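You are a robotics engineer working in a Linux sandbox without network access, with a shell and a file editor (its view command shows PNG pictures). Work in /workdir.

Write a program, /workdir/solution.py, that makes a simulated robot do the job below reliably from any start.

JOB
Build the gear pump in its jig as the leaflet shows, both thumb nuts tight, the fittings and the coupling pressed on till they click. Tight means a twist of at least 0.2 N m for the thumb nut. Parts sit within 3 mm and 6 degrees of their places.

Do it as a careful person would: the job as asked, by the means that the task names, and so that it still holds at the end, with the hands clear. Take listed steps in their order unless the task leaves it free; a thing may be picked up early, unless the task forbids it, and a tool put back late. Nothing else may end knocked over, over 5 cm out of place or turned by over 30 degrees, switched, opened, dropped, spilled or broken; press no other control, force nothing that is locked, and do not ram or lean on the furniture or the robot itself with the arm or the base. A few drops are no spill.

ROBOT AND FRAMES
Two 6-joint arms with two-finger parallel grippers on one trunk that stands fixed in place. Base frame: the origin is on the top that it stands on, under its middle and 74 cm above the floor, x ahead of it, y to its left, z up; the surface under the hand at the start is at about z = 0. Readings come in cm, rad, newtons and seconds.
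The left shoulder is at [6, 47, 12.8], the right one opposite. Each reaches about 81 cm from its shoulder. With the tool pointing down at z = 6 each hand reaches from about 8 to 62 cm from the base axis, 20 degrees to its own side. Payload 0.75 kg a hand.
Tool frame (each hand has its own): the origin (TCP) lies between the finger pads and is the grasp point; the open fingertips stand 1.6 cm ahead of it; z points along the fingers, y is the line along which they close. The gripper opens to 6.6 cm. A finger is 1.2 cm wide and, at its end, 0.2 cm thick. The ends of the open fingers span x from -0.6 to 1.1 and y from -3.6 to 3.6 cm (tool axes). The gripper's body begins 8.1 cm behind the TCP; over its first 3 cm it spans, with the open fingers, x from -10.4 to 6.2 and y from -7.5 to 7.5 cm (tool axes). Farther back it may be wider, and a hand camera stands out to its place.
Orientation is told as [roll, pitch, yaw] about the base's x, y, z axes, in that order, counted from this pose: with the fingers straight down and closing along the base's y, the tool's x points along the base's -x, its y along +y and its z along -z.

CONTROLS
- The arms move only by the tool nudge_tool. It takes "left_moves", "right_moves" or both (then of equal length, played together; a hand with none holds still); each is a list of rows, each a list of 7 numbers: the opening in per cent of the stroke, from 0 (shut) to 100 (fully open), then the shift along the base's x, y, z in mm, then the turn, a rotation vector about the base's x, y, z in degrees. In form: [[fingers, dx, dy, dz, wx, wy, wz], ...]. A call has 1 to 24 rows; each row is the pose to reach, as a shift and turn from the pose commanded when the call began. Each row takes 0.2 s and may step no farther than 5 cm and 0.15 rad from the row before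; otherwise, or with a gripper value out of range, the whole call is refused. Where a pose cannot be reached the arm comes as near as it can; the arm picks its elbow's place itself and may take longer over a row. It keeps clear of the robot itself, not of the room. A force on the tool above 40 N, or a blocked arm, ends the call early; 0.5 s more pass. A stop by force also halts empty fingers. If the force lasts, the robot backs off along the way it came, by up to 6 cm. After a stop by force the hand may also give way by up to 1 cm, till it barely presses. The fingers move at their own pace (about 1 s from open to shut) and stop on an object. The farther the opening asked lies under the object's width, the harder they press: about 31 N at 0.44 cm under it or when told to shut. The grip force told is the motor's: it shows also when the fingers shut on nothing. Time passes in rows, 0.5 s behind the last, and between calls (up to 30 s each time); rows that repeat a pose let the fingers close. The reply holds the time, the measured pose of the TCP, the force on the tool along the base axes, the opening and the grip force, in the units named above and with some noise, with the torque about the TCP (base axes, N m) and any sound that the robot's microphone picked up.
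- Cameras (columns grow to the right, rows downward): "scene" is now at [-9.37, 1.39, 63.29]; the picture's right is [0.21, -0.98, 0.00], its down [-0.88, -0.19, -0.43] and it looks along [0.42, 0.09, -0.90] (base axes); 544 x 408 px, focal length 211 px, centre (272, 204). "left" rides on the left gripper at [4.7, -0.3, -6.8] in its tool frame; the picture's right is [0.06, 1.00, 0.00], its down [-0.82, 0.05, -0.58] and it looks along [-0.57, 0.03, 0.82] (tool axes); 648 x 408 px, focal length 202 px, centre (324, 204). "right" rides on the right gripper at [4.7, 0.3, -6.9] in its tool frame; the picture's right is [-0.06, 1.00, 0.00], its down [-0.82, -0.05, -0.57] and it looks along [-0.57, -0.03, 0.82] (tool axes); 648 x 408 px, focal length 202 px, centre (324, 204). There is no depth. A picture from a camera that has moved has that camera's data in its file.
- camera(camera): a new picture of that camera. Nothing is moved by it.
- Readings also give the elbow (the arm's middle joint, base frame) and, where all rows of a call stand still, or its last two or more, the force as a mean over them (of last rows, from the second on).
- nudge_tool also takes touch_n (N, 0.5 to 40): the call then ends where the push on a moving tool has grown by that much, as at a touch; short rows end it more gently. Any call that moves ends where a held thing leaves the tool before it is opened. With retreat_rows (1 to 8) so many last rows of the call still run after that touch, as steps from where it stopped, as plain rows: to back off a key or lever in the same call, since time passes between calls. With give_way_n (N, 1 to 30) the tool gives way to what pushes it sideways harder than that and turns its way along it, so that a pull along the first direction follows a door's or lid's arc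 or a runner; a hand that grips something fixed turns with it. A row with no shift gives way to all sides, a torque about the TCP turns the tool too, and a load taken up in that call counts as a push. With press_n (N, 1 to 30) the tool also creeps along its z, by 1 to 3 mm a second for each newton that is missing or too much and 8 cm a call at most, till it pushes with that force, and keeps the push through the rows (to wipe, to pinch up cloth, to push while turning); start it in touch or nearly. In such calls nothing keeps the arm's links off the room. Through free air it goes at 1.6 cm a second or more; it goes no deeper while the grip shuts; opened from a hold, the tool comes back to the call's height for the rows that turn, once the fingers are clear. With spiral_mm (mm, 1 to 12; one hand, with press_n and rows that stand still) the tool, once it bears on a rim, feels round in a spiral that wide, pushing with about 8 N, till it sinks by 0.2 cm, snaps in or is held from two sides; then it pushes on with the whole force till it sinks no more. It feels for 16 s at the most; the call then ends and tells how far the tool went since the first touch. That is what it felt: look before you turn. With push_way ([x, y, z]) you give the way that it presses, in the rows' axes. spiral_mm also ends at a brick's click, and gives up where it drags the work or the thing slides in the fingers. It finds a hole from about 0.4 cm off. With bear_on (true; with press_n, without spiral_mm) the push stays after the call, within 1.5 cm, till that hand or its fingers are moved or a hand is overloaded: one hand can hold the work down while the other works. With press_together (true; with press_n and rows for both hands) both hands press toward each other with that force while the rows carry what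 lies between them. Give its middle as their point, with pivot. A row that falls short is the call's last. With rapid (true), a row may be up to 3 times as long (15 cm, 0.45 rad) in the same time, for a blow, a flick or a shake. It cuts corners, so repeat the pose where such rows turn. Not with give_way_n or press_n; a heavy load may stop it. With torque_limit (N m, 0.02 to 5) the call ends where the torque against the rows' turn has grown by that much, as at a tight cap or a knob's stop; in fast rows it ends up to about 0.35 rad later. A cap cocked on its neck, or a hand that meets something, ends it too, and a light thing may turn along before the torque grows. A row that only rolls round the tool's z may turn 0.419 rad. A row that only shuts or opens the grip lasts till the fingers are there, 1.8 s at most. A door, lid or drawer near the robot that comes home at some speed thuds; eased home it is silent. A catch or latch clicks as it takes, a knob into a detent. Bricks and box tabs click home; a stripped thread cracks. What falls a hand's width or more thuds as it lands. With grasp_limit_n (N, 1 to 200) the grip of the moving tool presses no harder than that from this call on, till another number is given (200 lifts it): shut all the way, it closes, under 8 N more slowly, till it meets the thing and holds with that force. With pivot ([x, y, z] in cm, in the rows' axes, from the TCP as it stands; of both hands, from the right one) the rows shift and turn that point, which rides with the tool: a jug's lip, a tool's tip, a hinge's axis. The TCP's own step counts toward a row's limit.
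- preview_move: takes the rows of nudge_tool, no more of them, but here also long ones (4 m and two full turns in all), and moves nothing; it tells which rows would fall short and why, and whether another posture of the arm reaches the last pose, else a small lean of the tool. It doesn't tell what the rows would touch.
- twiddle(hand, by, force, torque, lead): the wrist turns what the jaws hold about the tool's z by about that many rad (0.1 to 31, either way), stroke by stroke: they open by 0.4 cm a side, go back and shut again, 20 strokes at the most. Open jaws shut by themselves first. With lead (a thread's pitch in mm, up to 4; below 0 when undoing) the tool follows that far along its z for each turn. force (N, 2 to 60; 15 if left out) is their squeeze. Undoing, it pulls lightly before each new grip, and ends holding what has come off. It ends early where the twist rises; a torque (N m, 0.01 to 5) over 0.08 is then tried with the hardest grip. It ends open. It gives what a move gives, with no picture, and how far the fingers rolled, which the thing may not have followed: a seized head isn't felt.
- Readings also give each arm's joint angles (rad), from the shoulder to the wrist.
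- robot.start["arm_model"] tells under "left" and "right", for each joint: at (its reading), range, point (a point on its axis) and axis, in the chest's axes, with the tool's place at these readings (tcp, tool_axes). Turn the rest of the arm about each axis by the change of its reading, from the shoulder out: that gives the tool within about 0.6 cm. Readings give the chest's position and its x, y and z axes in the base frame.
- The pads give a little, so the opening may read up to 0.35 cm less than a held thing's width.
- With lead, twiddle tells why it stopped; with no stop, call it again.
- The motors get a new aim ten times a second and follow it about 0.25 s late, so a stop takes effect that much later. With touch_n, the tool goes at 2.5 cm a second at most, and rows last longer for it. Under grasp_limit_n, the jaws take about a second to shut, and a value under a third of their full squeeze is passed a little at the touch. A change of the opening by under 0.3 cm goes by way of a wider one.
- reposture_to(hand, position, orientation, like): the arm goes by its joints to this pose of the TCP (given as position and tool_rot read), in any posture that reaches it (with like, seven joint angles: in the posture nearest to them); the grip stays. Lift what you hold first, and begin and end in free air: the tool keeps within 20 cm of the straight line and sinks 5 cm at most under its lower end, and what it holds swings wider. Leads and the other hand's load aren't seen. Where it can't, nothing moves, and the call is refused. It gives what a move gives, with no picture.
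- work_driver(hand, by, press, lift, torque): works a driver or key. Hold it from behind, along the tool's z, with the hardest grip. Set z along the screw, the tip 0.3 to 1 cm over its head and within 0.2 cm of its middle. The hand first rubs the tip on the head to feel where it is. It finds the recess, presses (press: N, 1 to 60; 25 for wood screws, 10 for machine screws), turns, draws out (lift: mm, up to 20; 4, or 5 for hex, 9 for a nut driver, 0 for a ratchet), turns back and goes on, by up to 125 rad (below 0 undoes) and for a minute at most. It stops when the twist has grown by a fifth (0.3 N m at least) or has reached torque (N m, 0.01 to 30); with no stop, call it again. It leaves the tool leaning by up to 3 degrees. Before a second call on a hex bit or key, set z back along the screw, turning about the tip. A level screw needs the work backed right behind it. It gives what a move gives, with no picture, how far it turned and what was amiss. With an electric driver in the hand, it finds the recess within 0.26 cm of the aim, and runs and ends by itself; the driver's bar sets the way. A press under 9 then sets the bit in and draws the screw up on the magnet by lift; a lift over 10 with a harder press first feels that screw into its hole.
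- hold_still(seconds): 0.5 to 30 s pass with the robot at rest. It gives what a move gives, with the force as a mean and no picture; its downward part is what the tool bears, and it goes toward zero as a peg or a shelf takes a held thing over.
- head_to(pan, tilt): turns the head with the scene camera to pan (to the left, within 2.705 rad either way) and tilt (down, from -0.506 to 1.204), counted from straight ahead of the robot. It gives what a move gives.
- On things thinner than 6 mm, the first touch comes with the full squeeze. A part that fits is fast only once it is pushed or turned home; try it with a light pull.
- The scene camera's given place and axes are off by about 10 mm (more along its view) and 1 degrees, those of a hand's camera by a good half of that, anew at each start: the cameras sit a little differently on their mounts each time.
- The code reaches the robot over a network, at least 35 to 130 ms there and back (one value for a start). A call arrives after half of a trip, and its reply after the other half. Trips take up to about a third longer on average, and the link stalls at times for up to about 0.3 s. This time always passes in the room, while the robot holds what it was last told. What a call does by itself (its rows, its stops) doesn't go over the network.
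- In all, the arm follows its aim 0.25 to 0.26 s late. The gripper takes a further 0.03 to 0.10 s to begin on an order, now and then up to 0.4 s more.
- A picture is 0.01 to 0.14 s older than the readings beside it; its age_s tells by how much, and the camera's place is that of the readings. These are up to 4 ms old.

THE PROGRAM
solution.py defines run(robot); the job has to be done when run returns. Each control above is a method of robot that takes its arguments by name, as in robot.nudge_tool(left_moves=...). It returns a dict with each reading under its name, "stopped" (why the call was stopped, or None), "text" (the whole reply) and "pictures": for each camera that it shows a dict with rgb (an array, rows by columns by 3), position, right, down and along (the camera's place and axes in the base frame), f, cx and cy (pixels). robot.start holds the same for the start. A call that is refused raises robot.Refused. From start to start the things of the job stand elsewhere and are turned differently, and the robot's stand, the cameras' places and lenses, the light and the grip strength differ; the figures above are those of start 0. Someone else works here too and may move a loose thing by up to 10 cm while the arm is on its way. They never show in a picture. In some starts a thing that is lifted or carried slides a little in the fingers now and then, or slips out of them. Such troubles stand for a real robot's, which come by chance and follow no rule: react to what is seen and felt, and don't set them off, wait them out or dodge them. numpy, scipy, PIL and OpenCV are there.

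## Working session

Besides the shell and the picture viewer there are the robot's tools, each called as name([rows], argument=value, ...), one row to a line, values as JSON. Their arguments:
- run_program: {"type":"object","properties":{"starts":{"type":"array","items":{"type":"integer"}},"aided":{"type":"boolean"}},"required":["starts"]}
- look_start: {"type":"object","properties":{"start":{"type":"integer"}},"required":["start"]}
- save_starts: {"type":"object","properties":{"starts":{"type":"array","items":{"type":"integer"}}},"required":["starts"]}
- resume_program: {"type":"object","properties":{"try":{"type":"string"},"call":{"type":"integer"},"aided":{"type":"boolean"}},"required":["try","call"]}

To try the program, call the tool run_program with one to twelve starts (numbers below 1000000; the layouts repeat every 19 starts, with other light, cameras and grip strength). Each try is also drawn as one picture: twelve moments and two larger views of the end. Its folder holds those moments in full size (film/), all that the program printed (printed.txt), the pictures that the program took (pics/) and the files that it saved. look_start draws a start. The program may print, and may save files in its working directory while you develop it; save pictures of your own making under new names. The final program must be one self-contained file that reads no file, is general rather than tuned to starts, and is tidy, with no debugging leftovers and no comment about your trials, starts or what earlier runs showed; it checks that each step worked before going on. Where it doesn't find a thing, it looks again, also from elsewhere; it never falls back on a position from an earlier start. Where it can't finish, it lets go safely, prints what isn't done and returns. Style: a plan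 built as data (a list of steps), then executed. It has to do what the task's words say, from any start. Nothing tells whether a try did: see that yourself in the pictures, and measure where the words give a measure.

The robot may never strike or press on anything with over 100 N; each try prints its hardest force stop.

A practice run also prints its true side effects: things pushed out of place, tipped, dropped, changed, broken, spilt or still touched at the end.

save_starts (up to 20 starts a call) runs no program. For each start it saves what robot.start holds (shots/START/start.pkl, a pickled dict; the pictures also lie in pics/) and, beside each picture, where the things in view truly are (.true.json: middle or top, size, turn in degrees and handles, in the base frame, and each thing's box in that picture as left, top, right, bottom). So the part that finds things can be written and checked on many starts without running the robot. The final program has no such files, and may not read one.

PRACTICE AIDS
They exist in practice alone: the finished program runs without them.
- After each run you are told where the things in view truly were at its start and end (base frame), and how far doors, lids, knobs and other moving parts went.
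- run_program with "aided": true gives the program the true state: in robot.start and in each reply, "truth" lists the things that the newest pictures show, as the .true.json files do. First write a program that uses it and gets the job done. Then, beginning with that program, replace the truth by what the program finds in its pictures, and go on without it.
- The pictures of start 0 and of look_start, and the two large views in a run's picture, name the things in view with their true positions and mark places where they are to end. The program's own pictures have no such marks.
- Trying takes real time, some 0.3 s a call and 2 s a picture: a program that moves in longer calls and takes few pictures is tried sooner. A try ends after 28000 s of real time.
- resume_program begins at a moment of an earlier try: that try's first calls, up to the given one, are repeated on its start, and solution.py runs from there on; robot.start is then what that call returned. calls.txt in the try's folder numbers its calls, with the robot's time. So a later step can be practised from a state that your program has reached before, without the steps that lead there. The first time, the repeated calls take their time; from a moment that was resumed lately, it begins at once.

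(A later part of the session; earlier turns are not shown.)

```bash
cd /workdir; ls; ls dev dev/src runs | head -100; wc dev/src/*
```

```text
dev
pics
runs
shots
solution.py
start0
tmp
dev:
__pycache__
build.py
collect.py
ex.py
fake.py
harness.py
kin.py
pump.py
replay.py
rig.py
sheet.py
src
surv.py
vis0.py

dev/src:
a_geometry.py
b_vision.py
c_parts.py
d_arm.py
e_bench.py
f_finding.py
g_handling.py
h_job.py

runs:
002_start1
003_start0
004_start0
005_start0
005_start1
006_start13
006_start3
007_start1
007_start13
007_start14
007_start5
008_start26
008_start7
009_start1
009_start16
009_start9
010_start16
011_start16
012_start16
013_start16
014_start0
014_start16
014_start2
015_start16
016_start16
017_start16
018_start16
019_start16
020_start16
021_start16
022_start16
023_start16
024_start1
024_start2
024_start3
024_start5
025_start3
026_start0
026_start10
026_start11
026_start12
026_start15
026_start17
026_start18
026_start4
026_start6
026_start8
027_start38
027_start39
027_start40
027_start41
027_start42
027_start43
027_start44
027_start45
027_start46
027_start47
028_start48
028_start49
028_start50
028_start51
028_start52
028_start53
028_start54
028_start55
028_start56
  237  1187  9327 dev/src/a_geometry.py
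  254  1736 13781 dev/src/b_vision.py
  216  1440 11301 dev/src/c_parts.py
  226  1449 11723 dev/src/d_arm.py
  156   964  8576 dev/src/e_bench.py
  283  1964 16349 dev/src/f_finding.py
  197  1364 11309 dev/src/g_handling.py
  250  1350 12017 dev/src/h_job.py
 1819 11454 94383 total
```

```bash
cd /workdir; cat dev/src/a_geometry.py dev/src/b_vision.py
```

```text
"""Build the gear pump in its jig.

Lengths are in cm and angles in rad; a pose is a 4x4 matrix. The job is the list PLAN at the
end of this file. Both arms are first calibrated by looking at their own fingers and at the jig;
each part is then found, picked, measured in the hand, fitted and checked with the hand camera.
"""
from contextlib import suppress
from dataclasses import dataclass, replace
from functools import cached_property

import cv2
import numpy as np
from scipy.spatial import ConvexHull
from scipy.spatial.transform import Rotation

X, Y, Z = np.eye(3)
DOWN = np.diag([-1.0, 1.0, -1.0, 1.0])


class Trouble(Exception):
    """Something did not go as it should."""


class Lost(Trouble):
    """A thing is not where it was thought to be."""

    def __init__(self, thing, how="is not where it was"):
        super().__init__(f"the {thing.kind.name} {how}")
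        self.thing = thing


class Missing(Exception):
    """The job cannot be finished."""


# ---------------------------------------------------------------- poses

def pose(shift=(0, 0, 0), turn=(0, 0, 0)):
    shift, turn = np.broadcast_arrays(np.asarray(shift, float), np.asarray(turn, float))
    T = np.zeros(shift.shape[:-1] + (4, 4))
    T[..., :3, :3] = Rotation.from_rotvec(np.array(turn.reshape(-1, 3))).as_matrix().reshape(turn.shape + (3,))
    T[..., :3, 3] = shift
    T[..., 3, 3] = 1
    return T


def about(axis, angle):
    return pose(turn=np.multiply.outer(angle, axis))


def along(axis, length):
    return pose(np.multiply.outer(length, axis))


def inv(T):
    return np.linalg.inv(T)


def origin(T):
    return T[..., :3, 3]


def carry(T, points):
    """Points (n, 3) of the frame or frames T, in the frame that T is given in."""
    return points @ np.swapaxes(T[..., :3, :3], -1, -2) + T[..., None, :3, 3]


def moved(T, change):
    """T shifted by change[:3] and turned about its own origin by change[3:], in outer axes."""
    change = np.asarray(change, float)
    result = pose(turn=change[..., 3:]) @ T
    result[..., :3, 3] = origin(T) + change[..., :3]
    return result


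def gap(A, B):
    """The change that takes A to B."""
    turn = B[..., :3, :3] @ np.swapaxes(A[..., :3, :3], -1, -2)
    turn = Rotation.from_matrix(turn.reshape(-1, 3, 3)).as_rotvec().reshape(turn.shape[:-1])
    return np.concatenate([origin(B) - origin(A), turn], -1)


def norm(v):
    return np.linalg.norm(v, axis=-1)


def unit(v):
    return v / np.maximum(norm(v), 1e-9)[..., None]


def heading(T):
    return np.arctan2(T[1, 0], T[0, 0])


def tilt(T):
    return np.arccos(np.clip(T[..., 2, 2], -1, 1))


def wrapped(angle, period=2 * np.pi):
    return (angle + period / 2) % period - period / 2


def circle(radius, z=0.0, centre=(0, 0), count=16):
    a = (np.arange(count) + 0.5) * 2 * np.pi / count
    return np.c_[centre[0] + radius * np.cos(a), centre[1] + radius * np.sin(a), np.full(count, z)]


def lattice(*axes):
    return np.stack(np.meshgrid(*axes, indexing="ij"), -1).reshape(-1, len(axes)).astype(float)


# ---------------------------------------------------------------- shapes

class Solid:
    """A convex body, as the planes that bound it."""

    def __init__(self, corners):
        self.corners = np.asarray(corners, float)
        planes = np.unique(ConvexHull(self.corners).equations.round(6), axis=0)
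        self.normals, self.offsets = planes[:, :3], planes[:, 3]

    def distance(self, points):
        return (points @ self.normals.T + self.offsets).max(-1)

    def hides(self, points, eye, margin):
        """Which of the points cannot be seen from eye for this body, grown by margin."""
        start = points @ self.normals.T + self.offsets - margin
        rate = (eye - points) @ self.normals.T
        cut = -start / np.where(np.abs(rate) < 1e-9, 1e-9, rate)
        enter = np.where(rate <= -1e-9, cut, 0).max(1)
        leave = np.where(rate > -1e-9, cut, 1).min(1)
        return np.maximum(enter, 0) < np.minimum(leave, 1)


class Shape:
    """What a thing looks like (edges) and what room it takes (solids), in its own frame.

    An edge's side is +1 where the thing is lighter than what lies beyond the edge, -1 where it
    is darker and 0 where that is not known. Edges run anticlockwise as seen from above. One with
    a rim of +1 (upper) or -1 (lower) counts only where it is an outline; it may be rounded.
    """

    def __init__(self, spacing=0.15):
        self.spacing = spacing
        self.edges = np.zeros((0, 9))
        self.walls = []
        self.solids = []

    def add(self, points, ways, side, rim, rounding):
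        ways = np.broadcast_to(ways, points.shape)
        self.edges = np.r_[self.edges, np.c_[points, ways, np.tile([side, rim, rounding], (len(points), 1))]]
        return self

    def line(self, a, b, side=0, trim=0.0, rim=0, rounding=0.0):
        a, b = np.array(a, float), np.array(b, float)
        way, length = unit(b - a), norm(b - a) - 2 * trim
        count = max(1, round(length / self.spacing))
        return self.add(a + np.outer(trim + (np.arange(count) + 0.5) * length / count, way), way, side, rim, rounding)

    def ring(self, radius, z, centre=(0, 0), side=0, rim=0, rounding=0.0):
        points = circle(radius, z, centre, max(16, round(2 * np.pi * radius / self.spacing)))
        return self.add(points, np.cross(Z, unit(points - [*centre, z])), side, rim, rounding)

    def frame(self, half_x, half_y, z, side=0, rim=0, centre=(0, 0), trim=0.5):
        corners = list(np.array([(1, -1, 0), (1, 1, 0), (-1, 1, 0), (-1, -1, 0)]) * (half_x, half_y, 0) + (*centre, z))
        for a, b in zip(corners, corners[1:] + corners[:1]):
            self.line(a, b, side, trim, rim)
        return self

    def box(self, half_x, half_y, low, high):
        self.solids.append(Solid(lattice((-half_x, half_x), (-half_y, half_y), (low, high))))
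        return self

    def post(self, radius, low, high, centre=(0, 0), rounding=0.0):
        levels = [(radius - rounding, low), (radius, low + rounding), (radius, high - rounding), (radius - rounding, high)]
        self.solids.append(Solid(np.concatenate([circle(r, z, centre) for r, z in levels])))
        return self

    def drum(self, radius, low, high, rounding=0.0, side=0, ends=(-1, 1)):
        """A post with its outline."""
        for end in ends:
            z = high - rounding if end > 0 else low + rounding
            self.ring(radius - rounding, z, side=side, rim=end, rounding=rounding)
        self.walls.append((radius, low + rounding, high - rounding, side))
        return self.post(radius, low, high, rounding=rounding)

    def join(self, other, T, edges=True):
        if edges:
            self.edges = np.r_[self.edges, np.c_[carry(T, other.edges[:, :3]), other.edges[:, 3:6] @ T[:3, :3].T, other.edges[:, 6:]]]
        self.solids += [Solid(carry(T, solid.corners)) for solid in other.solids]
        return self

    @property
    def corners(self):
        return np.concatenate([solid.corners for solid in self.solids])

    def outline(self, eye):
        """Points, directions and sides of the edges that show from eye."""
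        points, ways, sides, rims, roundings = np.split(self.edges, [3, 6, 7, 8], 1)
        sight, out = eye - points, np.cross(ways, Z)
        shown = (rims[:, 0] == 0) | (rims[:, 0] * sight[:, 2] * (sight * out).sum(1) < 0)
        bulge = unit(np.cross(ways, sight))
        bulge *= np.sign((bulge * (out + rims * Z)).sum(1, keepdims=True))
        edges = [np.c_[points + roundings * bulge, ways * np.sign(sight[:, 2:]), sides][shown]]
        toward = eye * [1, 1, 0]
        for radius, low, high, side in self.walls:
            if norm(toward) > 1.5 * radius:
                heights = np.arange(low + 0.1, high - 0.05, self.spacing)
                for sign in (1, -1):
                    out = about(Z, sign * np.arccos(radius / norm(toward)))[:3, :3] @ unit(toward)
                    edges.append(np.c_[radius * out + np.outer(heights, Z), np.tile([0, 0, sign, side], (len(heights), 1))])
        edges = np.concatenate(edges)
        for solid in self.solids:
            edges = edges[~solid.hides(edges[:, :3], eye, -0.02)]
        return edges[:, :3], edges[:, 3:6], edges[:, 6]

    def distance(self, points):
        return np.min([solid.distance(points) for solid in self.solids], 0)


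def fingers(opening):
    """Both fingers in the tool frame: the edges at their tips and what they hide."""
    shape = Shape(0.15)
    for sign in (1, -1):
        def placed(points):
            return (np.array(points) + [0, opening / 2, 0]) * [1, sign, 1]
        front, tip, heel, back = placed(FINGER_EDGE)
        for a, b, trim in ((front, tip, 0.35), (tip, heel, 0.22), (heel, back, 0.25)):
            shape.line(*(b, a)[::sign], side=-1, trim=trim)
        shape.solids += [Solid(placed(FINGER_BLADE)), Solid(placed(FINGER_ROOT))]
    return shape


FINGER_EDGE = [(1.58, 1.835, -2), (0.8, 0.05, 1.97), (-0.16, -0.01, 1.81), (-1.57, 0.385, -2)]
FINGER_BLADE = FINGER_EDGE + [(2.3, 0.75, -5.5), (2.25, 3.3, -5.5), (-2.9, 0.75, -5.5), (-2.9, 3.1, -5.5)]
FINGER_ROOT = [(1.8, 0.55, -2.9), (1.8, 2.3, -2.9), (3.3, 0.6, -4), (3.3, 2.9, -4), (3.8, 0.8, -5.2), (3.8, 3.3, -5.2),
               (3, 0.8, -9), (3, 3.3, -9), (-2.9, 0.75, -5.5), (-2.9, 3.3, -5.5), (-2.9, 0.8, -9), (-2.9, 3.3, -9)]


# ---------------------------------------------------------------- pictures

def camera_pose(picture):
    u, _, vt = np.linalg.svd(np.array([picture["right"], picture["down"], picture["along"]], float).T)
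    T = pose(picture["position"])
    T[:3, :3] = u @ vt
    return T


def ramp(values, low, high):
    return np.clip((values - low) / (high - low), 0, 1)


def unhidden(points, eye, things):
    """Which of the points show from eye past these (shape, pose) pairs."""
    clear = np.ones(len(points), bool)
    for shape, T in things:
        local = carry(inv(T), np.r_[points, [eye]])
        for solid in shape.solids:
            clear &= ~solid.hides(local[:-1], local[-1], 0.04)
    return clear


class View:
    """A picture, the camera's pose, and the (shape, pose) pairs that may be in the way."""

    def __init__(self, picture, camera, blockers=()):
        self.rgb = np.asarray(picture["rgb"])
        self.image = cv2.GaussianBlur(self.rgb.astype(np.float32), (0, 0), 0.7)
        self.focal = picture["f"]
        self.centre = np.array([picture["cx"], picture["cy"]]) - 0.5
        self.camera = camera
        self.blockers = list(blockers)

    @cached_property
    def paints(self):
        """How much each pixel looks like each paint (up to 255), with the mat's colour as the measure."""
        pixels = self.project(lattice(np.arange(0, 50, 0.5), np.arange(-40, 40, 0.5), [0]))
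        column, row = np.unique(pixels[self.inside(pixels)].astype(int), axis=0).T
        colours = self.image[row, column] + 8
        warmth = np.log(colours[:, 0] / colours[:, 2])
        colours = colours[(warmth < -0.12) & (warmth > -0.6) & (colours[:, 1] > 50)]
        mat = np.median(colours, 0) if len(colours) > 30 else np.array([110, 127, 147])
        red, green, blue = np.moveaxis((self.image + 8) / mat * [0.865, 1, 1.155], -1, 0).astype(np.float32)
        warmth, light = np.log(red / blue), np.log((red + green + blue) / 3)
        hue, warm = (green - blue) / np.maximum(red - blue, 1e-3) + green / red, ramp(warmth, 0.17, 0.45)
        grey = ramp(warmth, -0.21, -0.11) * (1 - warm)

        def tinted(low, high):
            return warm * ramp(hue, low - 0.09, low + 0.09) * ramp(hue, high + 0.09, high - 0.09)
        paints = {"blue": ramp(warmth, -0.42, -0.62), "red": tinted(0, 0.78), "orange": tinted(0.78, 1.16),
                  "bronze": tinted(1.13, 1.43), "brass": tinted(1.4, 2.1), "steel": grey * ramp(light, -0.6, -0.25),
                  "white": grey * ramp(light, 0.05, 0.35), "mat": ramp(np.abs(warmth + 0.29), 0.17, 0.08), "warm": warm,
                  "black": ramp(light, -0.45, -0.8) * (1 - warm) * ramp(warmth, -0.45, -0.3)}
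        return {name: (255 * values).astype(np.uint8) for name, values in paints.items()}

    @cached_property
    def grain(self):
        """For each pixel, the way that the colour changes (as twice its angle), nearly full from a faint edge on."""
        across, down = (cv2.Sobel(self.image, -1, *order, scale=1 / 8) for order in ((1, 0), (0, 1)))
        grain = np.stack([(across ** 2 - down ** 2).sum(2), 2 * (across * down).sum(2)], -1)
        return grain / (norm(grain)[..., None] + FAINT ** 2)

    def covered(self, things, margin):
        """The pixels that these (shape, pose) pairs cover, grown by a margin in pixels."""
        mask = np.zeros(self.image.shape[:2], np.uint8)
        for shape, T in things:
            for solid in shape.solids:
                local = carry(inv(self.camera) @ T, solid.corners)
                ahead, behind = local[local[:, 2] > 0.5], local[local[:, 2] <= 0.5]
                shares = (ahead[:, None, 2:] - 0.5) / (ahead[:, None, 2:] - behind[:, 2:])
                local = np.r_[ahead, (ahead[:, None] + shares * (behind - ahead[:, None])).reshape(-1, 3)]
                if len(local):
                    cv2.fillConvexPoly(mask, cv2.convexHull(np.rint(self.project(carry(self.camera, local))).astype(np.int32)), 1)
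        return cv2.dilate(mask, np.ones((2 * margin + 1,) * 2, np.uint8)) > 0

    def project(self, points):
        local = (points - origin(self.camera)) @ self.camera[:3, :3]
        return local[..., :2] / np.maximum(local[..., 2:], 0.1) * self.focal + self.centre

    def inside(self, pixels, border=4):
        return ((pixels > border) & (pixels < np.array(self.image.shape[1::-1]) - 1 - border)).all(-1)

    def sees(self, points, others=()):
        return self.inside(self.project(points)) & unhidden(points, origin(self.camera), [*self.blockers, *others])

    def read(self, image, pixels):
        """The image's nearest values at any array of pixels; 0 outside of it."""
        column, row = np.moveaxis(np.rint(pixels).astype(int), -1, 0)
        height, width = image.shape[:2]
        inside = self.inside(pixels, 0)
        return image[row.clip(0, height - 1), column.clip(0, width - 1)] * (inside if image.ndim == 2 else inside[..., None])

    def trace(self, T, points, ways):
        """Edge points as pixels, with their outward normals and how much of their length shows."""
        pixels = self.project(carry(T, points))
        tangents = self.project(carry(T, points + 0.01 * ways)) - pixels
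        lengths = norm(tangents)
        return pixels, unit(tangents)[..., ::-1] * [-1, 1], lengths / lengths.max(-1, keepdims=True).clip(1e-9)

    def match(self, shape, T, reach, others=()):
        """For each edge point in sight: the point, the nearest edge in the picture, its normal, strength and share."""
        points, ways, sides = shape.outline(origin(inv(T) @ self.camera))
        clear = self.sees(carry(T, points), others)
        points, ways, sides = points[clear], ways[clear], sides[clear]
        if not len(points):
            return points, np.zeros((0, 2)), np.zeros((0, 2)), np.zeros(0), np.zeros(0)
        pixels, normals, shares = self.trace(T, points, ways)
        steps = np.arange(-reach - 1, reach + 1.01, 0.5)
        grid = (pixels[:, None] + normals[:, None] * steps[:, None]).astype(np.float32)
        profile = cv2.remap(self.image, grid[..., 0], grid[..., 1], cv2.INTER_CUBIC, borderMode=cv2.BORDER_REPLICATE)
        change = profile[:, 2:] - profile[:, :-2]
        slope = norm(change) * (change.sum(2) * sides[:, None] <= 0)
        middle, steps = slope[:, 1:-1], steps[2:-2]
        peaks = middle * (middle >= slope[:, :-2]) * (middle >= slope[:, 2:])
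        rows, best = np.arange(len(points)), np.argmax(np.sqrt(peaks) * np.exp(-0.5 * (steps / reach) ** 2), 1)
        a, b, c = (slope[rows, best + k] for k in range(3))
        offsets = steps[best] + 0.5 * np.clip(0.5 * (a - c) / np.minimum(a - 2 * b + c, -1e-6), -1, 1)
        offsets += GLARE * change[rows, best + 1].sum(1) / np.maximum(b * 3 ** 0.5, 1e-6)
        return points, pixels + normals * offsets[:, None], normals, peaks[rows, best], shares


GLARE = 0.15        # pixels by which a light face seems to reach beyond its edge
SWELL = 0.2         # pixels by which all edges of a thing may seem to lie farther out or in
FAINT = 5.0         # the weakest change of colour per pixel that counts as an edge


@dataclass
class Fit:
    pose: np.ndarray
    covariance: np.ndarray
    information: np.ndarray     # what the edges alone tell of the pose
    support: float              # the share of the edges in sight that were found in place
    count: int                  # how many edge points were in sight
    merit: float = 0.0          # how like the thing the pictures are: over 1 where it stands out well


def spread(shift, turn, axes=np.eye(4)):
    """The covariance of a pose, from standard deviations along and about the given axes."""
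    return turned(np.diag(np.r_[np.broadcast_to(shift, 3), np.broadcast_to(turn, 3)] ** 2), axes)


def turned(covariance, T):
    """The covariance of a pose given in T's axes, in the axes that T is given in."""
    R = np.kron(np.eye(2), T[:3, :3])
    return R @ covariance @ R.T


def pivoted(covariance, T, point):
    """The covariance of the pose T, from that of its shift and turn about one of its points."""
    lever = np.eye(6)
    lever[:3, 3:] = np.cross(np.eye(3), T[:3, :3] @ point)
    return lever @ covariance @ lever.T


def best_of(fits):
    return max(fits, key=lambda found: found.merit)


def fit(views, shape, expected, covariance, start=None, reaches=(4, 3, 2, 1.5), others=()):
    """The pose near the expected one at which the shape's edges lie on those in the pictures."""
    T, prior = expected if start is None else start, inv(covariance)
    for reach in reaches:
        matches = [view.match(shape, T, reach, others) for view in views]
        strength, lengths = (np.concatenate([match[k] for match in matches]) for k in (3, 4))
        swell = 0.0
        for scale in (reach / 2, reach / 3, reach / 4):
            misses, slopes = [], []
            for view, (points, pixels, normals, *_) in zip(views, matches):
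                world = carry(T, points)
                local = carry(inv(view.camera), world)
                depth = np.maximum(local[:, 2:], 0.1)
                pull = np.c_[normals, -(normals * local[:, :2] / depth).sum(1)] * view.focal / depth
                pull = pull @ view.camera[:3, :3].T
                misses.append(((pixels - view.project(world)) * normals).sum(1))
                slopes.append(np.c_[pull, np.cross(world - origin(T), pull)])
            misses, slopes = np.concatenate(misses), np.concatenate(slopes)
            weights = (strength > FAINT) * np.minimum(strength / 20, 1) * lengths / (1 + ((misses - swell) / scale) ** 2) / 0.6 ** 2
            shares = weights / (weights.sum() + SWELL ** -2)
            weighted = (slopes - shares @ slopes).T * weights
            information = weighted @ slopes
            step = np.linalg.solve(information + prior, weighted @ misses + prior @ gap(T, expected))
            T, swell = moved(T, step), shares @ (misses - slopes @ step)
    found = (strength > FAINT) & (np.abs(misses) < 0.7)
    return Fit(T, inv(information + prior), information, found @ lengths / max(lengths.sum(), 1e-9), len(found))


def climb(score, expected, covariance, count=400):
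    """The pose that scores best, by ever narrower sampling round the expected one."""
    random, root = np.random.default_rng(0), np.linalg.cholesky(covariance)
    best = np.zeros((1, 6))
    for width, size in ((1.2, count), (0.5, count // 2), (0.25, 300), (0.12, 200), (0.06, 100)):
        draws = np.r_[best, best[random.integers(len(best), size=size)] + random.normal(size=(size, 6)) * width]
        scores = score(moved(expected, draws @ root.T)) - 0.004 * (draws ** 2).sum(1)
        best = draws[np.argsort(-scores)[:8]]
    return moved(expected, root @ best[0])


def contrast(view, shape, T, width):
    """A score for poses near T: how far the edges with a known side show it, that many pixels out."""
    points, ways, sides = shape.outline(origin(inv(T) @ view.camera))
    chosen = np.flatnonzero(view.sees(carry(T, points)) & (sides != 0))
    chosen = chosen[::max(1, len(chosen) // 120)]
    points, ways, sides = points[chosen], ways[chosen], sides[chosen]
    light = cv2.GaussianBlur(np.log(view.image.sum(2) + 30), (0, 0), width / 2)

    def score(poses):
        pixels, normals, _ = view.trace(poses, points, ways)
        out = normals * width
        steps = (view.read(light, pixels - out) - view.read(light, pixels + out)) * view.inside(pixels, width + 1)
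        return np.clip(steps * sides, -0.5, 0.5).sum(-1) / max(len(points), 1)
    return score


def likeness(view, kind, T, blur, others=()):
    """A score for poses near T: how well the picture's edges and paints agree with the kind's."""
    eye = origin(inv(T) @ view.camera)
    points, ways, _ = kind.shape.outline(eye)
    chosen = np.flatnonzero(view.sees(carry(T, points), others))
    shown = min(len(chosen) / max(0.3 * len(points), 1), 1)
    chosen = chosen[np.random.default_rng(0).permutation(len(chosen))[:90]]
    points, ways, grain = points[chosen], ways[chosen], cv2.GaussianBlur(view.grain, (0, 0), blur)
    marks = kind.marks if tilt(T) < 0.3 or kind.turns < 12 else kind.silhouette(eye)
    marks = [(paint, spots[view.sees(carry(T, spots), others)], weight) for paint, spots, weight in marks]

    def score(poses):
        total = np.zeros(len(poses))
        if len(points):
            pixels, normals, lengths = view.trace(poses, points, ways)
            doubled = np.stack([normals[..., 0] ** 2 - normals[..., 1] ** 2, 2 * normals[..., 0] * normals[..., 1]], -1)
            total += ((view.read(grain, pixels) * doubled).sum(-1) * lengths).sum(-1) / lengths.sum(-1)
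        for paint, spots, weight in marks:
            if len(spots):
                painted = view.read(view.paints[paint], view.project(carry(poses, spots))).mean(-1) / 255
                total += (0.6 if weight > 0 else 0.3) * weight * painted
        return shown * total
    return score


def joint_likeness(views, kind, T, blur, others=()):
    scores = [likeness(view, kind, T, blur, others) for view in views]
    return lambda poses: np.mean([score(poses) for score in scores], 0)


def recognise(views, kind, expected, covariance, others=()):
    """Search for a thing round its expected pose. Returns its fit, with how like it the pictures are there."""
    reach = np.sqrt(covariance[:3, :3].trace()) * views[0].focal / norm(origin(expected) - origin(views[0].camera))
    score = joint_likeness(views, kind, expected, np.clip(reach / 6, 1, 2.5), others)
    start = climb(score, expected, covariance, int(np.clip(150 * reach, 400, 2000)))
    found = fit(views, kind.shape, expected, covariance, start, (3, 2, 1.5), others)
    found.merit = joint_likeness(views, kind, found.pose, 0.8, others)(found.pose[None])[0]
    return found
```

```bash
cd /workdir; cat dev/src/c_parts.py dev/src/d_arm.py
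```

```text
# ---------------------------------------------------------------- the things on the bench

STUDS = [(0, 5.4), (0, -5.4)]
DOWEL_HOLES = [(1.6, 3.9), (1.6, -3.9)]
DRIVE_HOLE, IDLER_HOLE = (0, 1.52), (0, -1.52)
INLET_PORT, OUTLET_PORT = (-1.8, 0), (1.8, 0)
PLATE_TOP, BASE_TOP, HOUSING_TOP, COVER_TOP, STUD_TOP = 0.8, 3.0, 4.5, 5.7, 6.7
TOOTH = np.pi / 6


def jig_shape():
    """The jig with the pump's base in it. The dowel holes lie toward x."""
    shape = Shape(0.3).box(5, 11, 0, PLATE_TOP).box(2.7, 6.7, PLATE_TOP, BASE_TOP)
    shape.frame(5, 11, PLATE_TOP, side=-1, rim=1).frame(5, 11, 0, side=-1).frame(2.7, 6.7, BASE_TOP, side=1)
    for centre in STUDS:
        shape.post(0.42, BASE_TOP, STUD_TOP, centre)
    for centre in DOWEL_HOLES:
        shape.ring(0.49, BASE_TOP, centre, side=-1)
    for centre in (DRIVE_HOLE, IDLER_HOLE):
        shape.ring(0.59, BASE_TOP, centre, side=-1)
    return shape


def gear_shape(low):
    shape, top = Shape().post(1.75, low, low + 1.4), low + 1.4
    flank = np.array([(1.14, -0.17, top), (1.45, -0.18, top), (1.75, -0.05, top)])
    corners = carry(about(Z, TOOTH * np.arange(12)), np.r_[flank, flank[::-1] * [1, -1, 1]]).reshape(-1, 3)
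    for index in range(72):
        if index % 6 != 2:
            shape.line(corners[index - 72], corners[index - 71], side=1)
    return shape


def plate_shape(height):
    shape = Shape(0.2).box(2.7, 6.7, 0, height).frame(2.7, 6.7, height).frame(2.7, 6.7, 0)
    for centres, radius in ((STUDS, 0.53), (DOWEL_HOLES, 0.49)):
        for centre in centres:
            shape.ring(radius, height, centre)
    return shape


def housing_shape():
    shape = plate_shape(1.5)
    for centre in (DRIVE_HOLE, IDLER_HOLE):
        rim = Shape(0.2).ring(1.82, 1.5, centre).edges
        shape.edges = np.r_[shape.edges, rim[rim[:, 1] * centre[1] > 0.6]]
    return shape


def cover_shape():
    return plate_shape(1.2).ring(0.87, 1.2, DRIVE_HOLE).ring(0.59, 1.2, IDLER_HOLE).ring(0.56, 1.2, INLET_PORT)


def fitting_shape(stub):
    return Shape().drum(0.65, 0.8, 3.1, 0.18).drum(stub, 0, 0.9, 0.05, ends=[-1]).ring(0.42, 3.1)


def collar_shape(radius, neck, height, hole):
    shape = Shape().drum(radius, neck, height, 0.05, ends=[-1]).drum(0.8, 0, neck + 0.1, 0.05, ends=[-1])
    return shape.ring(radius - 0.02, height).ring(hole, height, side=-1).ring(hole, 0, side=-1)


def rest_shape():
    shape, rib = Shape().box(4.5, 1.8, 0, 0.4).frame(4.5, 1.8, 0.4, side=1), Shape().box(0.6, 1.8, 0, 1.2)
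    return shape.join(rib, pose(2.6 * X)).join(rib, pose(-2.6 * X))


def hull(corners, spacing=1.0):
    shape = Shape(spacing)
    shape.solids.append(Solid(corners))
    return shape


def leaflet_shape():
    """The leaflet on its stand. Its origin is at the middle of its near edge."""
    face = np.array([(0, 21, 0.2), (0, -21, 0.2), (12.5, -21, 26.5), (12.5, 21, 26.5)])
    shape = hull(np.r_[face, lattice((0, 19.3), (-21, 21), [0])])
    for a, b in zip(face, np.roll(face, 1, 0)):
        shape.line(b, a, trim=1)
    return shape


def hand_points(opening):
    """Points all over the gripper, in the tool frame."""
    points = [lattice((-3.2, 0, 3.2), np.linspace(-7.5, 7.5, 7), (-8.1, -11.5)),
              lattice((3.5, 6.3), (-1.3, 1.3), (-5.8, -8.5)),
              lattice((-10.4, -8, -5), (-2.5, 0, 2.5), (-10, -12.5, -15)),
              circle(3.5, -16, count=8), circle(3.5, -21, count=8)]
    for z in (1.85, 1.4, 0.9, 0.3, -0.4, -1.2, -2, -3, -4, -5.5):
        back, front, inner, outer = (np.interp(-z, (-1.9, 2, 4, 5.5), values) for values in (
            (-0.2, -1.6, -2.3, -2.9), (0.8, 1.6, 3.3, 3.8), (0, 0.4, 0.6, 0.75), (0.2, 1.85, 2.8, 3.3)))
        sides = opening / 2 + np.linspace(inner, outer, 2 if z > 0 else 3)
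        points.append(lattice(np.linspace(back, front, 4), np.r_[sides, -sides], [z]))
    return np.concatenate(points)


def clearance(poses, points, obstacles, enough=4.0):
    """For each pose, how far the points that it carries stay from the (shape, pose) obstacles."""
    world = carry(poses, points)
    least = np.full(world.shape[:-1], float(enough))
    for shape, T in obstacles:
        corners = carry(T, shape.corners)
        near = ((world > corners.min(0) - enough) & (world < corners.max(0) + enough)).all(-1)
        if near.any():
            least[near] = np.minimum(least[near], shape.distance(carry(inv(T), world[near])))
    return least.min(-1)


def round_marks(paint, z, inner, outer):
    """Paint that shows on these circles, and not on those."""
    return [(paint, np.concatenate([circle(radius, z, count=12) for radius in radii]), weight)
            for radii, weight in ((inner, 1), (outer, -1))]


def border(half_x, half_y, z, centre=(0, 0)):
    return Shape(min(half_x, half_y, 2) / 2).frame(half_x, half_y, z, centre=centre, trim=0).edges[:, :3]


def box_marks(paint, half_x, half_y, z, weight=1.0):
    return [(paint, border(half_x - 0.5, half_y - 0.5, z), weight), (paint, border(half_x + 0.8, half_y + 0.8, z), -weight)]


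@dataclass(eq=False)
class Kind:
    """A sort of thing. Its frame has its origin under its middle and z up, as it is fitted."""
    name: str
    shape: Shape
    marks: list                 # (paint, points at one height, weight)
    turns: int = 24             # in how many ways round it is the same; 24 if it is round
    width: float = 0.0          # between the fingers
    grip: float = 0.0           # how high on it they pinch
    bearings: tuple = (0,)      # how the tool may be turned to it about z
    steepest: float = 0.53      # how far the tool may lean
    pinch: tuple = (0.3, 0, 1.55)   # where the fingers hold it, in the tool frame
    flips: bool = False         # whether it is the same upside down

    def __post_init__(self):
        self.pinch = np.array(self.pinch)
        self.radius, self.height = norm(self.shape.corners[:, :2]).max(), self.shape.corners[:, 2].max()
        self.spins = about(Z, np.arange(self.turns) * 2 * np.pi / self.turns)
        self.round = self.turns == 24
        self.middle = np.array([0, 0, self.height / 2])
        self.flip = pose(self.height * Z, np.pi * X)
        self.lying = pose(self.radius * Z, np.pi / 2 * Y) @ pose(-self.middle)

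    def silhouette(self, eye):
        """Marks for any pose: its paint within its outline as seen from eye, and not just outside."""
        core, halo = [], []
        for solid in self.shape.solids:
            centre = solid.corners.mean(0)
            spokes = solid.corners[::3] - centre
            core += [centre + 0.75 * spokes, centre + spokes * [0.6, 0.6, 0.25]]
            halo += [centre + spokes + 0.5 * np.sign(spokes) * Z, centre + spokes * [1, 1, 0.5] + 0.5 * unit(spokes * [1, 1, 0])]
        halo = np.concatenate(halo)
        free = ~np.any([solid.hides(2 * halo - eye, eye, 0.25) for solid in self.shape.solids], 0)
        return [(self.marks[0][0], np.concatenate(core), 1), (self.marks[0][0], halo[free], -1)]

    def blot(self):
        """This kind with marks by which it shows on a chart however it lies."""
        if self.turns < 12:
            return self
        size = np.hypot(self.radius, self.height / 2)
        return replace(self, marks=round_marks(self.marks[0][0], min(self.radius, self.height / 2), [0.7 * self.radius], [size + 0.7]))

    def attitudes(self):
        """Poses, with its middle at the origin, that come near any way in which it may have landed."""
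        yaws = about(Z, np.arange(24) * np.pi / 12)
        if self.turns < 12:
            turns = [yaws @ pose(turn=lean) for lean in 0.3 * np.array([0 * X, X, -X, Y, -Y])]
        else:
            slants = np.pi / 6 * np.arange(1, 4 if self.flips else 6)
            turns = [about(Z, [0] if self.round else TOOTH * np.arange(3) / 3)] + [yaws[::2] @ about(Y, slant) for slant in slants]
            turns += [] if self.flips else [about(Y, [np.pi])]
        return np.concatenate(turns) @ pose(-self.middle)


@dataclass(eq=False)
class Thing:
    kind: Kind
    pose: np.ndarray            # on the bench, or in the tool frame while it is held
    doubt: np.ndarray           # the covariance of that pose
    fitted: bool = False


MAST = hull(np.r_[circle(2.8, 12), circle(2.8, 50, (-10, 0))]).post(5.5, 0, 3).post(4.3, 0, 14)
ARM_FOOT = Shape().post(12, 0, 2.5).post(8, 0, 16)
JIG = jig_shape()
STAND = Kind("jig", JIG, box_marks("black", 5, 11, PLATE_TOP, 0.7) + box_marks("steel", 2.7, 6.7, BASE_TOP, 0.3), 2)
LEAFLET = Kind("leaflet", leaflet_shape(),
               [("steel", lattice([0.4], range(-20, 21), [0.7]), 0.6), ("steel", lattice([0.4], (-23, -22, 22, 23), [0.7]), -0.2),
                ("mat", lattice([-0.8], range(-20, 21), [0]), 0.4)], 1)
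CARTON = Kind("carton", Shape(0.7).box(7, 10, 0, 11).frame(7, 10, 11).frame(7, 10, 0),
              box_marks("warm", 7, 10, 11, 0.6) + box_marks("warm", 7, 10, 0.5, 0.4), 2)
SHAFT_BLOCK = Kind("shaft block", Shape().box(8.8, 2.3, 0, 1.8).frame(8.8, 2.3, 1.8, side=1), box_marks("white", 8.8, 2.3, 1.8), 2)
FITTING_BLOCK = Kind("fitting block", Shape().box(7, 2.3, 0, 1.8).frame(7, 2.3, 1.8, side=1), box_marks("white", 7, 2.3, 1.8), 2)
REST = Kind("ribbed rest", rest_shape(), box_marks("white", 4.5, 1.8, 0.5), 2)

CROSSWISE = (np.pi / 2, -np.pi / 2)
LABELS = [("red", border(0.3, 0.6, 1.2, (1.8, -1.9)), 0.5), ("blue", border(0.3, 0.5, 1.2, (-1.8, -1.8)), 0.3)]
AXLE = Kind("idler axle", Shape().drum(0.5, 0, 3.8, 0.15).ring(0.38, 3.79, side=1), round_marks("steel", 3.8, [0.2], [1.1]), 24, 1.0, 2.7, flips=True)
DOWEL = Kind("dowel", Shape().drum(0.4, 0, 3.6, 0.12, side=-1), round_marks("black", 3.2, [0.2], [1.1]), 24, 0.8, 2.6, flips=True)
DRIVE_GEAR = Kind("drive gear", gear_shape(1.1).drum(0.5, 0, 6.2, 0.15), round_marks("steel", 2.5, [0.8, 1.1], [2.3]), 12, 1.0, 4.6, (0, TOOTH / 2))
IDLER_GEAR = Kind("idler gear", gear_shape(0).ring(0.52, 1.4, side=-1), round_marks("bronze", 1.4, [0.9, 1.3], [2.3]), 12, 3.4, 0.7, (TOOTH / 2,), 0.36, flips=True)
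HOUSING = Kind("housing", housing_shape(), box_marks("blue", 2.7, 6.7, 1.5), 1, 5.4, 0.75, CROSSWISE)
COVER = Kind("cover", cover_shape(), box_marks("steel", 2.7, 6.7, 1.2, 0.6) + LABELS, 1, 5.4, 0.6, CROSSWISE)
WASHER = Kind("washer", Shape().drum(1.0, 0, 0.3, 0.05).ring(0.46, 0.3), round_marks("steel", 0.3, [0.75], [1.5]), 24, 2.0, 0.1, steepest=0.36, flips=True)
BUSH = Kind("bush", collar_shape(1.1, 1.0, 2.0, 0.52), round_marks("bronze", 2.0, [0.8], [1.8]), 24, 2.2, 1.5)
NUT = Kind("thumb nut", collar_shape(1.33, 1.2, 2.4, 0.44), round_marks("brass", 2.4, [0.9], [2.0]), 24, 2.66, 1.8, steepest=0.05, pinch=(0, 0, 1.1))
INLET = Kind("inlet fitting", fitting_shape(0.49), round_marks("blue", 2.3, [0.45], [1.4]), 24, 1.3, 2.2)
OUTLET = Kind("outlet fitting", fitting_shape(0.39), round_marks("red", 2.3, [0.45], [1.4]), 24, 1.3, 2.2)
COUPLING = Kind("coupling", Shape().drum(1.24, 0, 3.0, 0.09).ring(0.54, 0, side=-1), round_marks("orange", 3.0, [0.4, 0.9], [2.0]), 24, 2.5, 2.2)
STOCK = [LEAFLET, CARTON, HOUSING, SHAFT_BLOCK, FITTING_BLOCK, COVER, REST, NUT, NUT, COUPLING, BUSH, IDLER_GEAR,
         INLET, OUTLET, DOWEL, DOWEL, WASHER, WASHER, DRIVE_GEAR, AXLE]     # the easiest to tell come first
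HOLDERS = {DOWEL: (SHAFT_BLOCK, lattice((-6.6, -2.6, 2.6, 6.6), [0], [0.5])), WASHER: (REST, lattice((-2.6, 2.6), [0], [1.2]))}


# ---------------------------------------------------------------- an arm

JOINT_LOW = np.array([-2.9, -1.2, 0.28, -2.0, 0.35, -2.95])
JOINT_HIGH = np.array([2.9, 1.35, 2.75, 2.0, 2.14, 2.95])
STIFFNESS = np.array([290, 290, 400, 40, 40, 40])    # N m per rad
ERROR_SPREAD = np.r_[[0.04] * 6, [0.25] * 3, [0.01] * 3, [0.08] * 3, [0.006] * 3]
STROKE = 6.6


class Arm:
    """One arm with its gripper and camera.

    Joint values are: heading, upper arm, elbow, forearm roll, wrist pitch, tool roll, as read.
    `errors` (joint zeros, shoulder pose, tool pose) turn these into the true pose of the tool.
    """

    def __init__(self, robot, side):
        self.robot, self.side = robot, side
        model = robot.start["arm_model"][side]
        points = np.array(model["point"] + [model["tcp"]])[[1, 3, 5, 7]]
        self.shoulder = points[0] + robot.start["chest position"]
        self.links = norm(np.diff(points, axis=0))
        self.errors, self.offsets = np.zeros(18), [np.zeros(6)]
        self.grip, self.load, self.heard = 100.0, None, ""
        self.take(robot.start)
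        self.lose_aim()
        self.lens = robot.start["pictures"][side]
        self.told_mount = inv(self.told) @ camera_pose(self.lens)
        self.mount = self.told_mount

    def chain(self, q):
        a, b, c, d, e, f = np.moveaxis(q, -1, 0)
        upper, fore, hand = (along(Z, length) for length in self.links)
        return (pose(self.shoulder) @ about(Z, a) @ about(Y, b) @ upper @ about(Y, c) @ fore
                @ about(Z, d) @ about(Y, e) @ about(Z, f) @ hand)

    def unchain(self, T):
        upper, fore, hand = self.links
        wrist = origin(T) - hand * T[..., :3, 2] - self.shoulder
        a = np.arctan2(wrist[..., 1], wrist[..., 0])
        c = np.arccos(np.clip((norm(wrist) ** 2 - upper ** 2 - fore ** 2) / (2 * upper * fore), -1, 1))
        b = np.arctan2(norm(wrist[..., :2]), wrist[..., 2]) - np.arctan2(fore * np.sin(c), upper + fore * np.cos(c))
        M = about(Y, -b - c) @ about(Z, -a) @ T
        return np.stack([a, b, c, np.arctan2(M[..., 1, 2], M[..., 0, 2]), tilt(M), np.arctan2(M[..., 2, 1], -M[..., 2, 0])], -1)

    def footing(self, errors):
        return pose(self.shoulder + errors[6:9], errors[9:12]) @ pose(-self.shoulder)

    def tool_at(self, q, errors=None):
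        errors = self.errors if errors is None else errors
        return self.footing(errors) @ self.chain(q + errors[:6]) @ pose(errors[12:15], errors[15:])

    def joints_for(self, T):
        errors = self.errors
        return self.unchain(inv(self.footing(errors)) @ T @ inv(pose(errors[12:15], errors[15:]))) - errors[:6]

    def room(self, q):
        """How far the joints stay from their limits; below 0 where the arm cannot go."""
        room = np.minimum(q - JOINT_LOW, JOINT_HIGH - q).min(-1)
        return np.minimum(room, q[..., 2] + self.errors[2] - 0.2)

    def friction(self, q):
        """How far each joint's aim leads it before it moves; the shoulder's grows with the reach."""
        reach = self.links[0] * np.sin(q[1]) + self.links[1] * np.sin(q[1] + q[2])
        return np.array([2.5, np.interp(reach, (16, 38, 56), (9, 18, 21)), 5, 2.5, 3.5, 3]) * 1e-3

    @property
    def tool(self):
        return self.tool_at(self.joints)

    def take(self, reply):
        T = pose(reply[self.side + "_position"])
        T[:3, :3] = Rotation.from_euler("xyz", reply[self.side + "_tool_rot"]).as_matrix()
        self.told = T @ DOWN
        self.joints = self.unchain(self.told @ moved(pose(), np.median(self.offsets, 0)))
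        self.opening = reply[self.side + "_gripper_width"]
        self.heard += str(reply.get("heard") or "")
        self.reply = reply

    def lose_aim(self):
        self.aim, self.ways, self.aim_known = self.joints, np.zeros(6), False

    def fix_aim(self):
        """In free air, command the pose that is read, so that the aim of the joints is known again."""
        if not self.aim_known:
            self.lose_aim()
            position, orientation = (list(self.reply[self.side + key]) for key in ("_position", "_tool_rot"))
            with suppress(self.robot.Refused):
                self.take(self.robot.reposture_to(hand=self.side, position=position, orientation=orientation))
                self.aim_known = True

    def send(self, aims, **options):
        """Aim the joints at these values in turn. False if the move is cut short."""
        rows = gap(self.chain(self.aim), self.chain(aims))
        rows = [[float(self.grip), *(10 * row[:3]).tolist(), *np.degrees(row[3:]).tolist()] for row in rows]
        self.take(self.robot.nudge_tool(**{self.side + "_moves": rows}, **options))
        self.aim, whole = aims[-1], not self.reply["stopped"] and not any("out of reach" in key for key in self.reply)
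        if not whole:
            self.lose_aim()
        if self.load and self.grip == 0 and self.opening < max(self.load.kind.width - 0.7, 0.35):
            raise Lost(self.load, "has left the fingers")
        return whole

    def follow(self, path, **options):
        """Go through these joint values, leading each joint by its friction. False if cut short."""
        ways, mark, aims = self.ways, self.joints, [self.aim]
        lead = self.aim - mark - ways * self.friction(mark)
        for q in path:
            going = np.abs(q - mark) > 0.0008
            ways, mark = np.where(going, np.sign(q - mark), ways), np.where(going, q, mark)
            aim = q + lead + ways * self.friction(q)
            step = gap(self.chain(aims[-1]), self.chain(aim))
            aims += list(np.linspace(aims[-1], aim, int(max(norm(step[:3]) / 4.6, norm(step[3:]) / 0.14)) + 2)[1:])
        self.ways = ways
        return all(self.send(np.array(aims[first:first + 24]), **options) for first in range(1, len(aims), 24))

    def swing(self, *goals):
        """Go by the joints through these values, easing into the last."""
        path, start = [], self.joints
        for goal in goals:
            poses = self.chain(np.linspace(start, goal, 9))
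            steps = gap(poses[:-1], poses[1:])
            count = int(8 * max(norm(steps[:, :3]).max() / 4.2, norm(steps[:, 3:]).max() / 0.13)) + 1
            path += list(np.linspace(start, goal, count + 1)[1:])
            start = goal
        last = path[-2] if len(path) > 1 else self.joints
        return self.follow(path[:-1] + [last + share * (start - last) for share in (0.65, 0.9, 1)])

    def line(self, goal, pace=1.5, **options):
        """Go straight to this true pose, by at most pace per row."""
        start = self.tool
        change = gap(start, goal)
        count = int(max(norm(change[:3]) / pace, norm(change[3:]) / 0.1)) + 1
        shares = np.r_[np.arange(1, count), count - 0.3, count] / count
        return self.follow(self.joints_for(moved(start, np.outer(shares, change))), **options)

    def trim(self, goal, point, within, drop=0.0):
        """Bring a point of the tool over where goal has it, and down by drop, by the joints that can be trusted with it."""
        spot, scale = pose(point), 1 / np.array([within, within, 0.1 if drop else 0.3, 0.015, 0.015, 0.012])
        here, choices = self.tool @ spot, lattice(*[(0, 1)] * 6)[1:]
        wanted = (gap(here, goal @ spot) * [1, 1, 0, 1, 1, 1] - np.r_[drop * Z, 0, 0, 0]) * scale
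        slopes = (gap(here, self.tool_at(self.joints + 1e-4 * np.eye(6)) @ spot) / 1e-4 * scale).T
        steps = np.linalg.pinv(slopes * choices[:, None]) @ wanted
        ways = np.where((np.arange(6) == 1) & (drop > 0), 1, self.ways)
        doubt = choices * (0.001 + 0.4 * self.friction(self.joints) * np.abs(np.sign(steps) - ways))
        cost = ((steps @ slopes.T - wanted) ** 2).sum(1) + doubt ** 2 @ (slopes ** 2).sum(0)
        shares = (0.35, 0.7, 0.92, 1) if drop > 0.35 else (0.7, 1)
        return self.follow(self.joints + np.outer(shares, steps[np.argmin(cost)]))

    def settle(self, goal, point, within=0.05, tries=3):
        """Trim till a point of the tool is over where goal has it. Returns its miss."""
        for attempt in range(tries + 1):
            miss = gap(self.tool @ pose(point), goal @ pose(point))
            if attempt == tries or max(norm(miss[:2]) / within, norm(miss[3:]) / 0.016) < 1:
                return miss
            self.trim(goal, point, within)

    def lower(self, goal, point, stride=0.7, push=0.55):
        """Go down to goal in steps, or till the aim is that far beyond what holds the tool up.

        Returns how far above goal the point stays.
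        """
        def height():
            return gap(goal @ pose(point), self.tool @ pose(point))[2]
        rest, owed, left = self.aim - self.joints, 0.0, height()
        while left > 0.08 and owed < push:
            step = 0.3 if owed else min(left, stride)
            going = self.trim(self.tool if owed else goal, point, 0.05, step)
            progress, left = left - height(), height()
            if not going:
                return left
            owed = owed + step - progress if progress < 0.5 * step else 0.0
            rest = rest if owed else self.aim - self.joints
        if owed:
            self.shove(self.joints + rest - self.aim)
        return left

    def roll(self, angle, pace, **options):
        """Turn the last joint alone to that angle, by at most pace per row. False if cut short."""
        aims = np.linspace(self.aim, np.r_[self.aim[:5], angle], int(abs(angle - self.aim[5]) / pace) + 2)[1:]
        self.ways[5] = np.sign(angle - self.aim[5])
        return all(self.send(aims[first:first + 24], **options) for first in range(0, len(aims), 24))

    def shove(self, change):
        """Move the aim by this change of the joints, whether or not the arm can follow."""
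        return self.send(self.aim + np.outer((0.5, 1), change))

    def bend(self, force, point):
        """How far the aim must lead the joints for a point of the tool to press down with that force."""
        heights = origin(self.tool_at(self.joints + 1e-4 * np.eye(7, 6)) @ pose(point))[:, 2]
        return -force * (heights[:6] - heights[6]) / 1e-2 / STIFFNESS

    def set_opening(self, width):
        self.grip = float(np.clip(100 * width / STROKE, 0, 100))
        self.shove(np.zeros(6))

    def look(self):
        picture = self.robot.camera(camera=self.side)["pictures"][self.side]
        told = camera_pose(picture) @ inv(self.told_mount)
        self.offsets.append(gap(pose(), inv(self.told) @ told))
        self.joints = self.unchain(told)
        view = View(picture, pose(), [(fingers(self.opening), pose())])
        view.joints = self.joints
        return self.place(view)

    def place(self, view):
        """Give one of this arm's views its pose, by what is now known of the arm's errors."""
        tool = self.tool_at(view.joints)
        view.camera, view.blockers = tool @ self.mount, [(shape, tool) for shape, _ in view.blockers]
        return view

    def field(self):
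        """The camera's view in the tool frame, past the open fingers."""
        return View(self.lens, self.mount, [(fingers(STROKE), pose())])

    def find_mount(self, pictures):
        """Learn where the camera truly sits from pictures of the open fingers."""
        views, shape = [View(picture, self.told_mount) for picture in pictures], fingers(STROKE)
        shape.solids, covariance = [], spread((0.45, 0.4, 0.6), 0.007)
        scores = [contrast(view, shape, pose(), 2.5) for view in views]
        start = climb(lambda poses: np.mean([score(poses) for score in scores], 0), pose(), covariance)
        found = fit(views, shape, pose(), covariance, start, (6, 4, 3, 2, 1.5))
        self.mount = inv(found.pose) @ self.told_mount
        return found.support > 0.6
```

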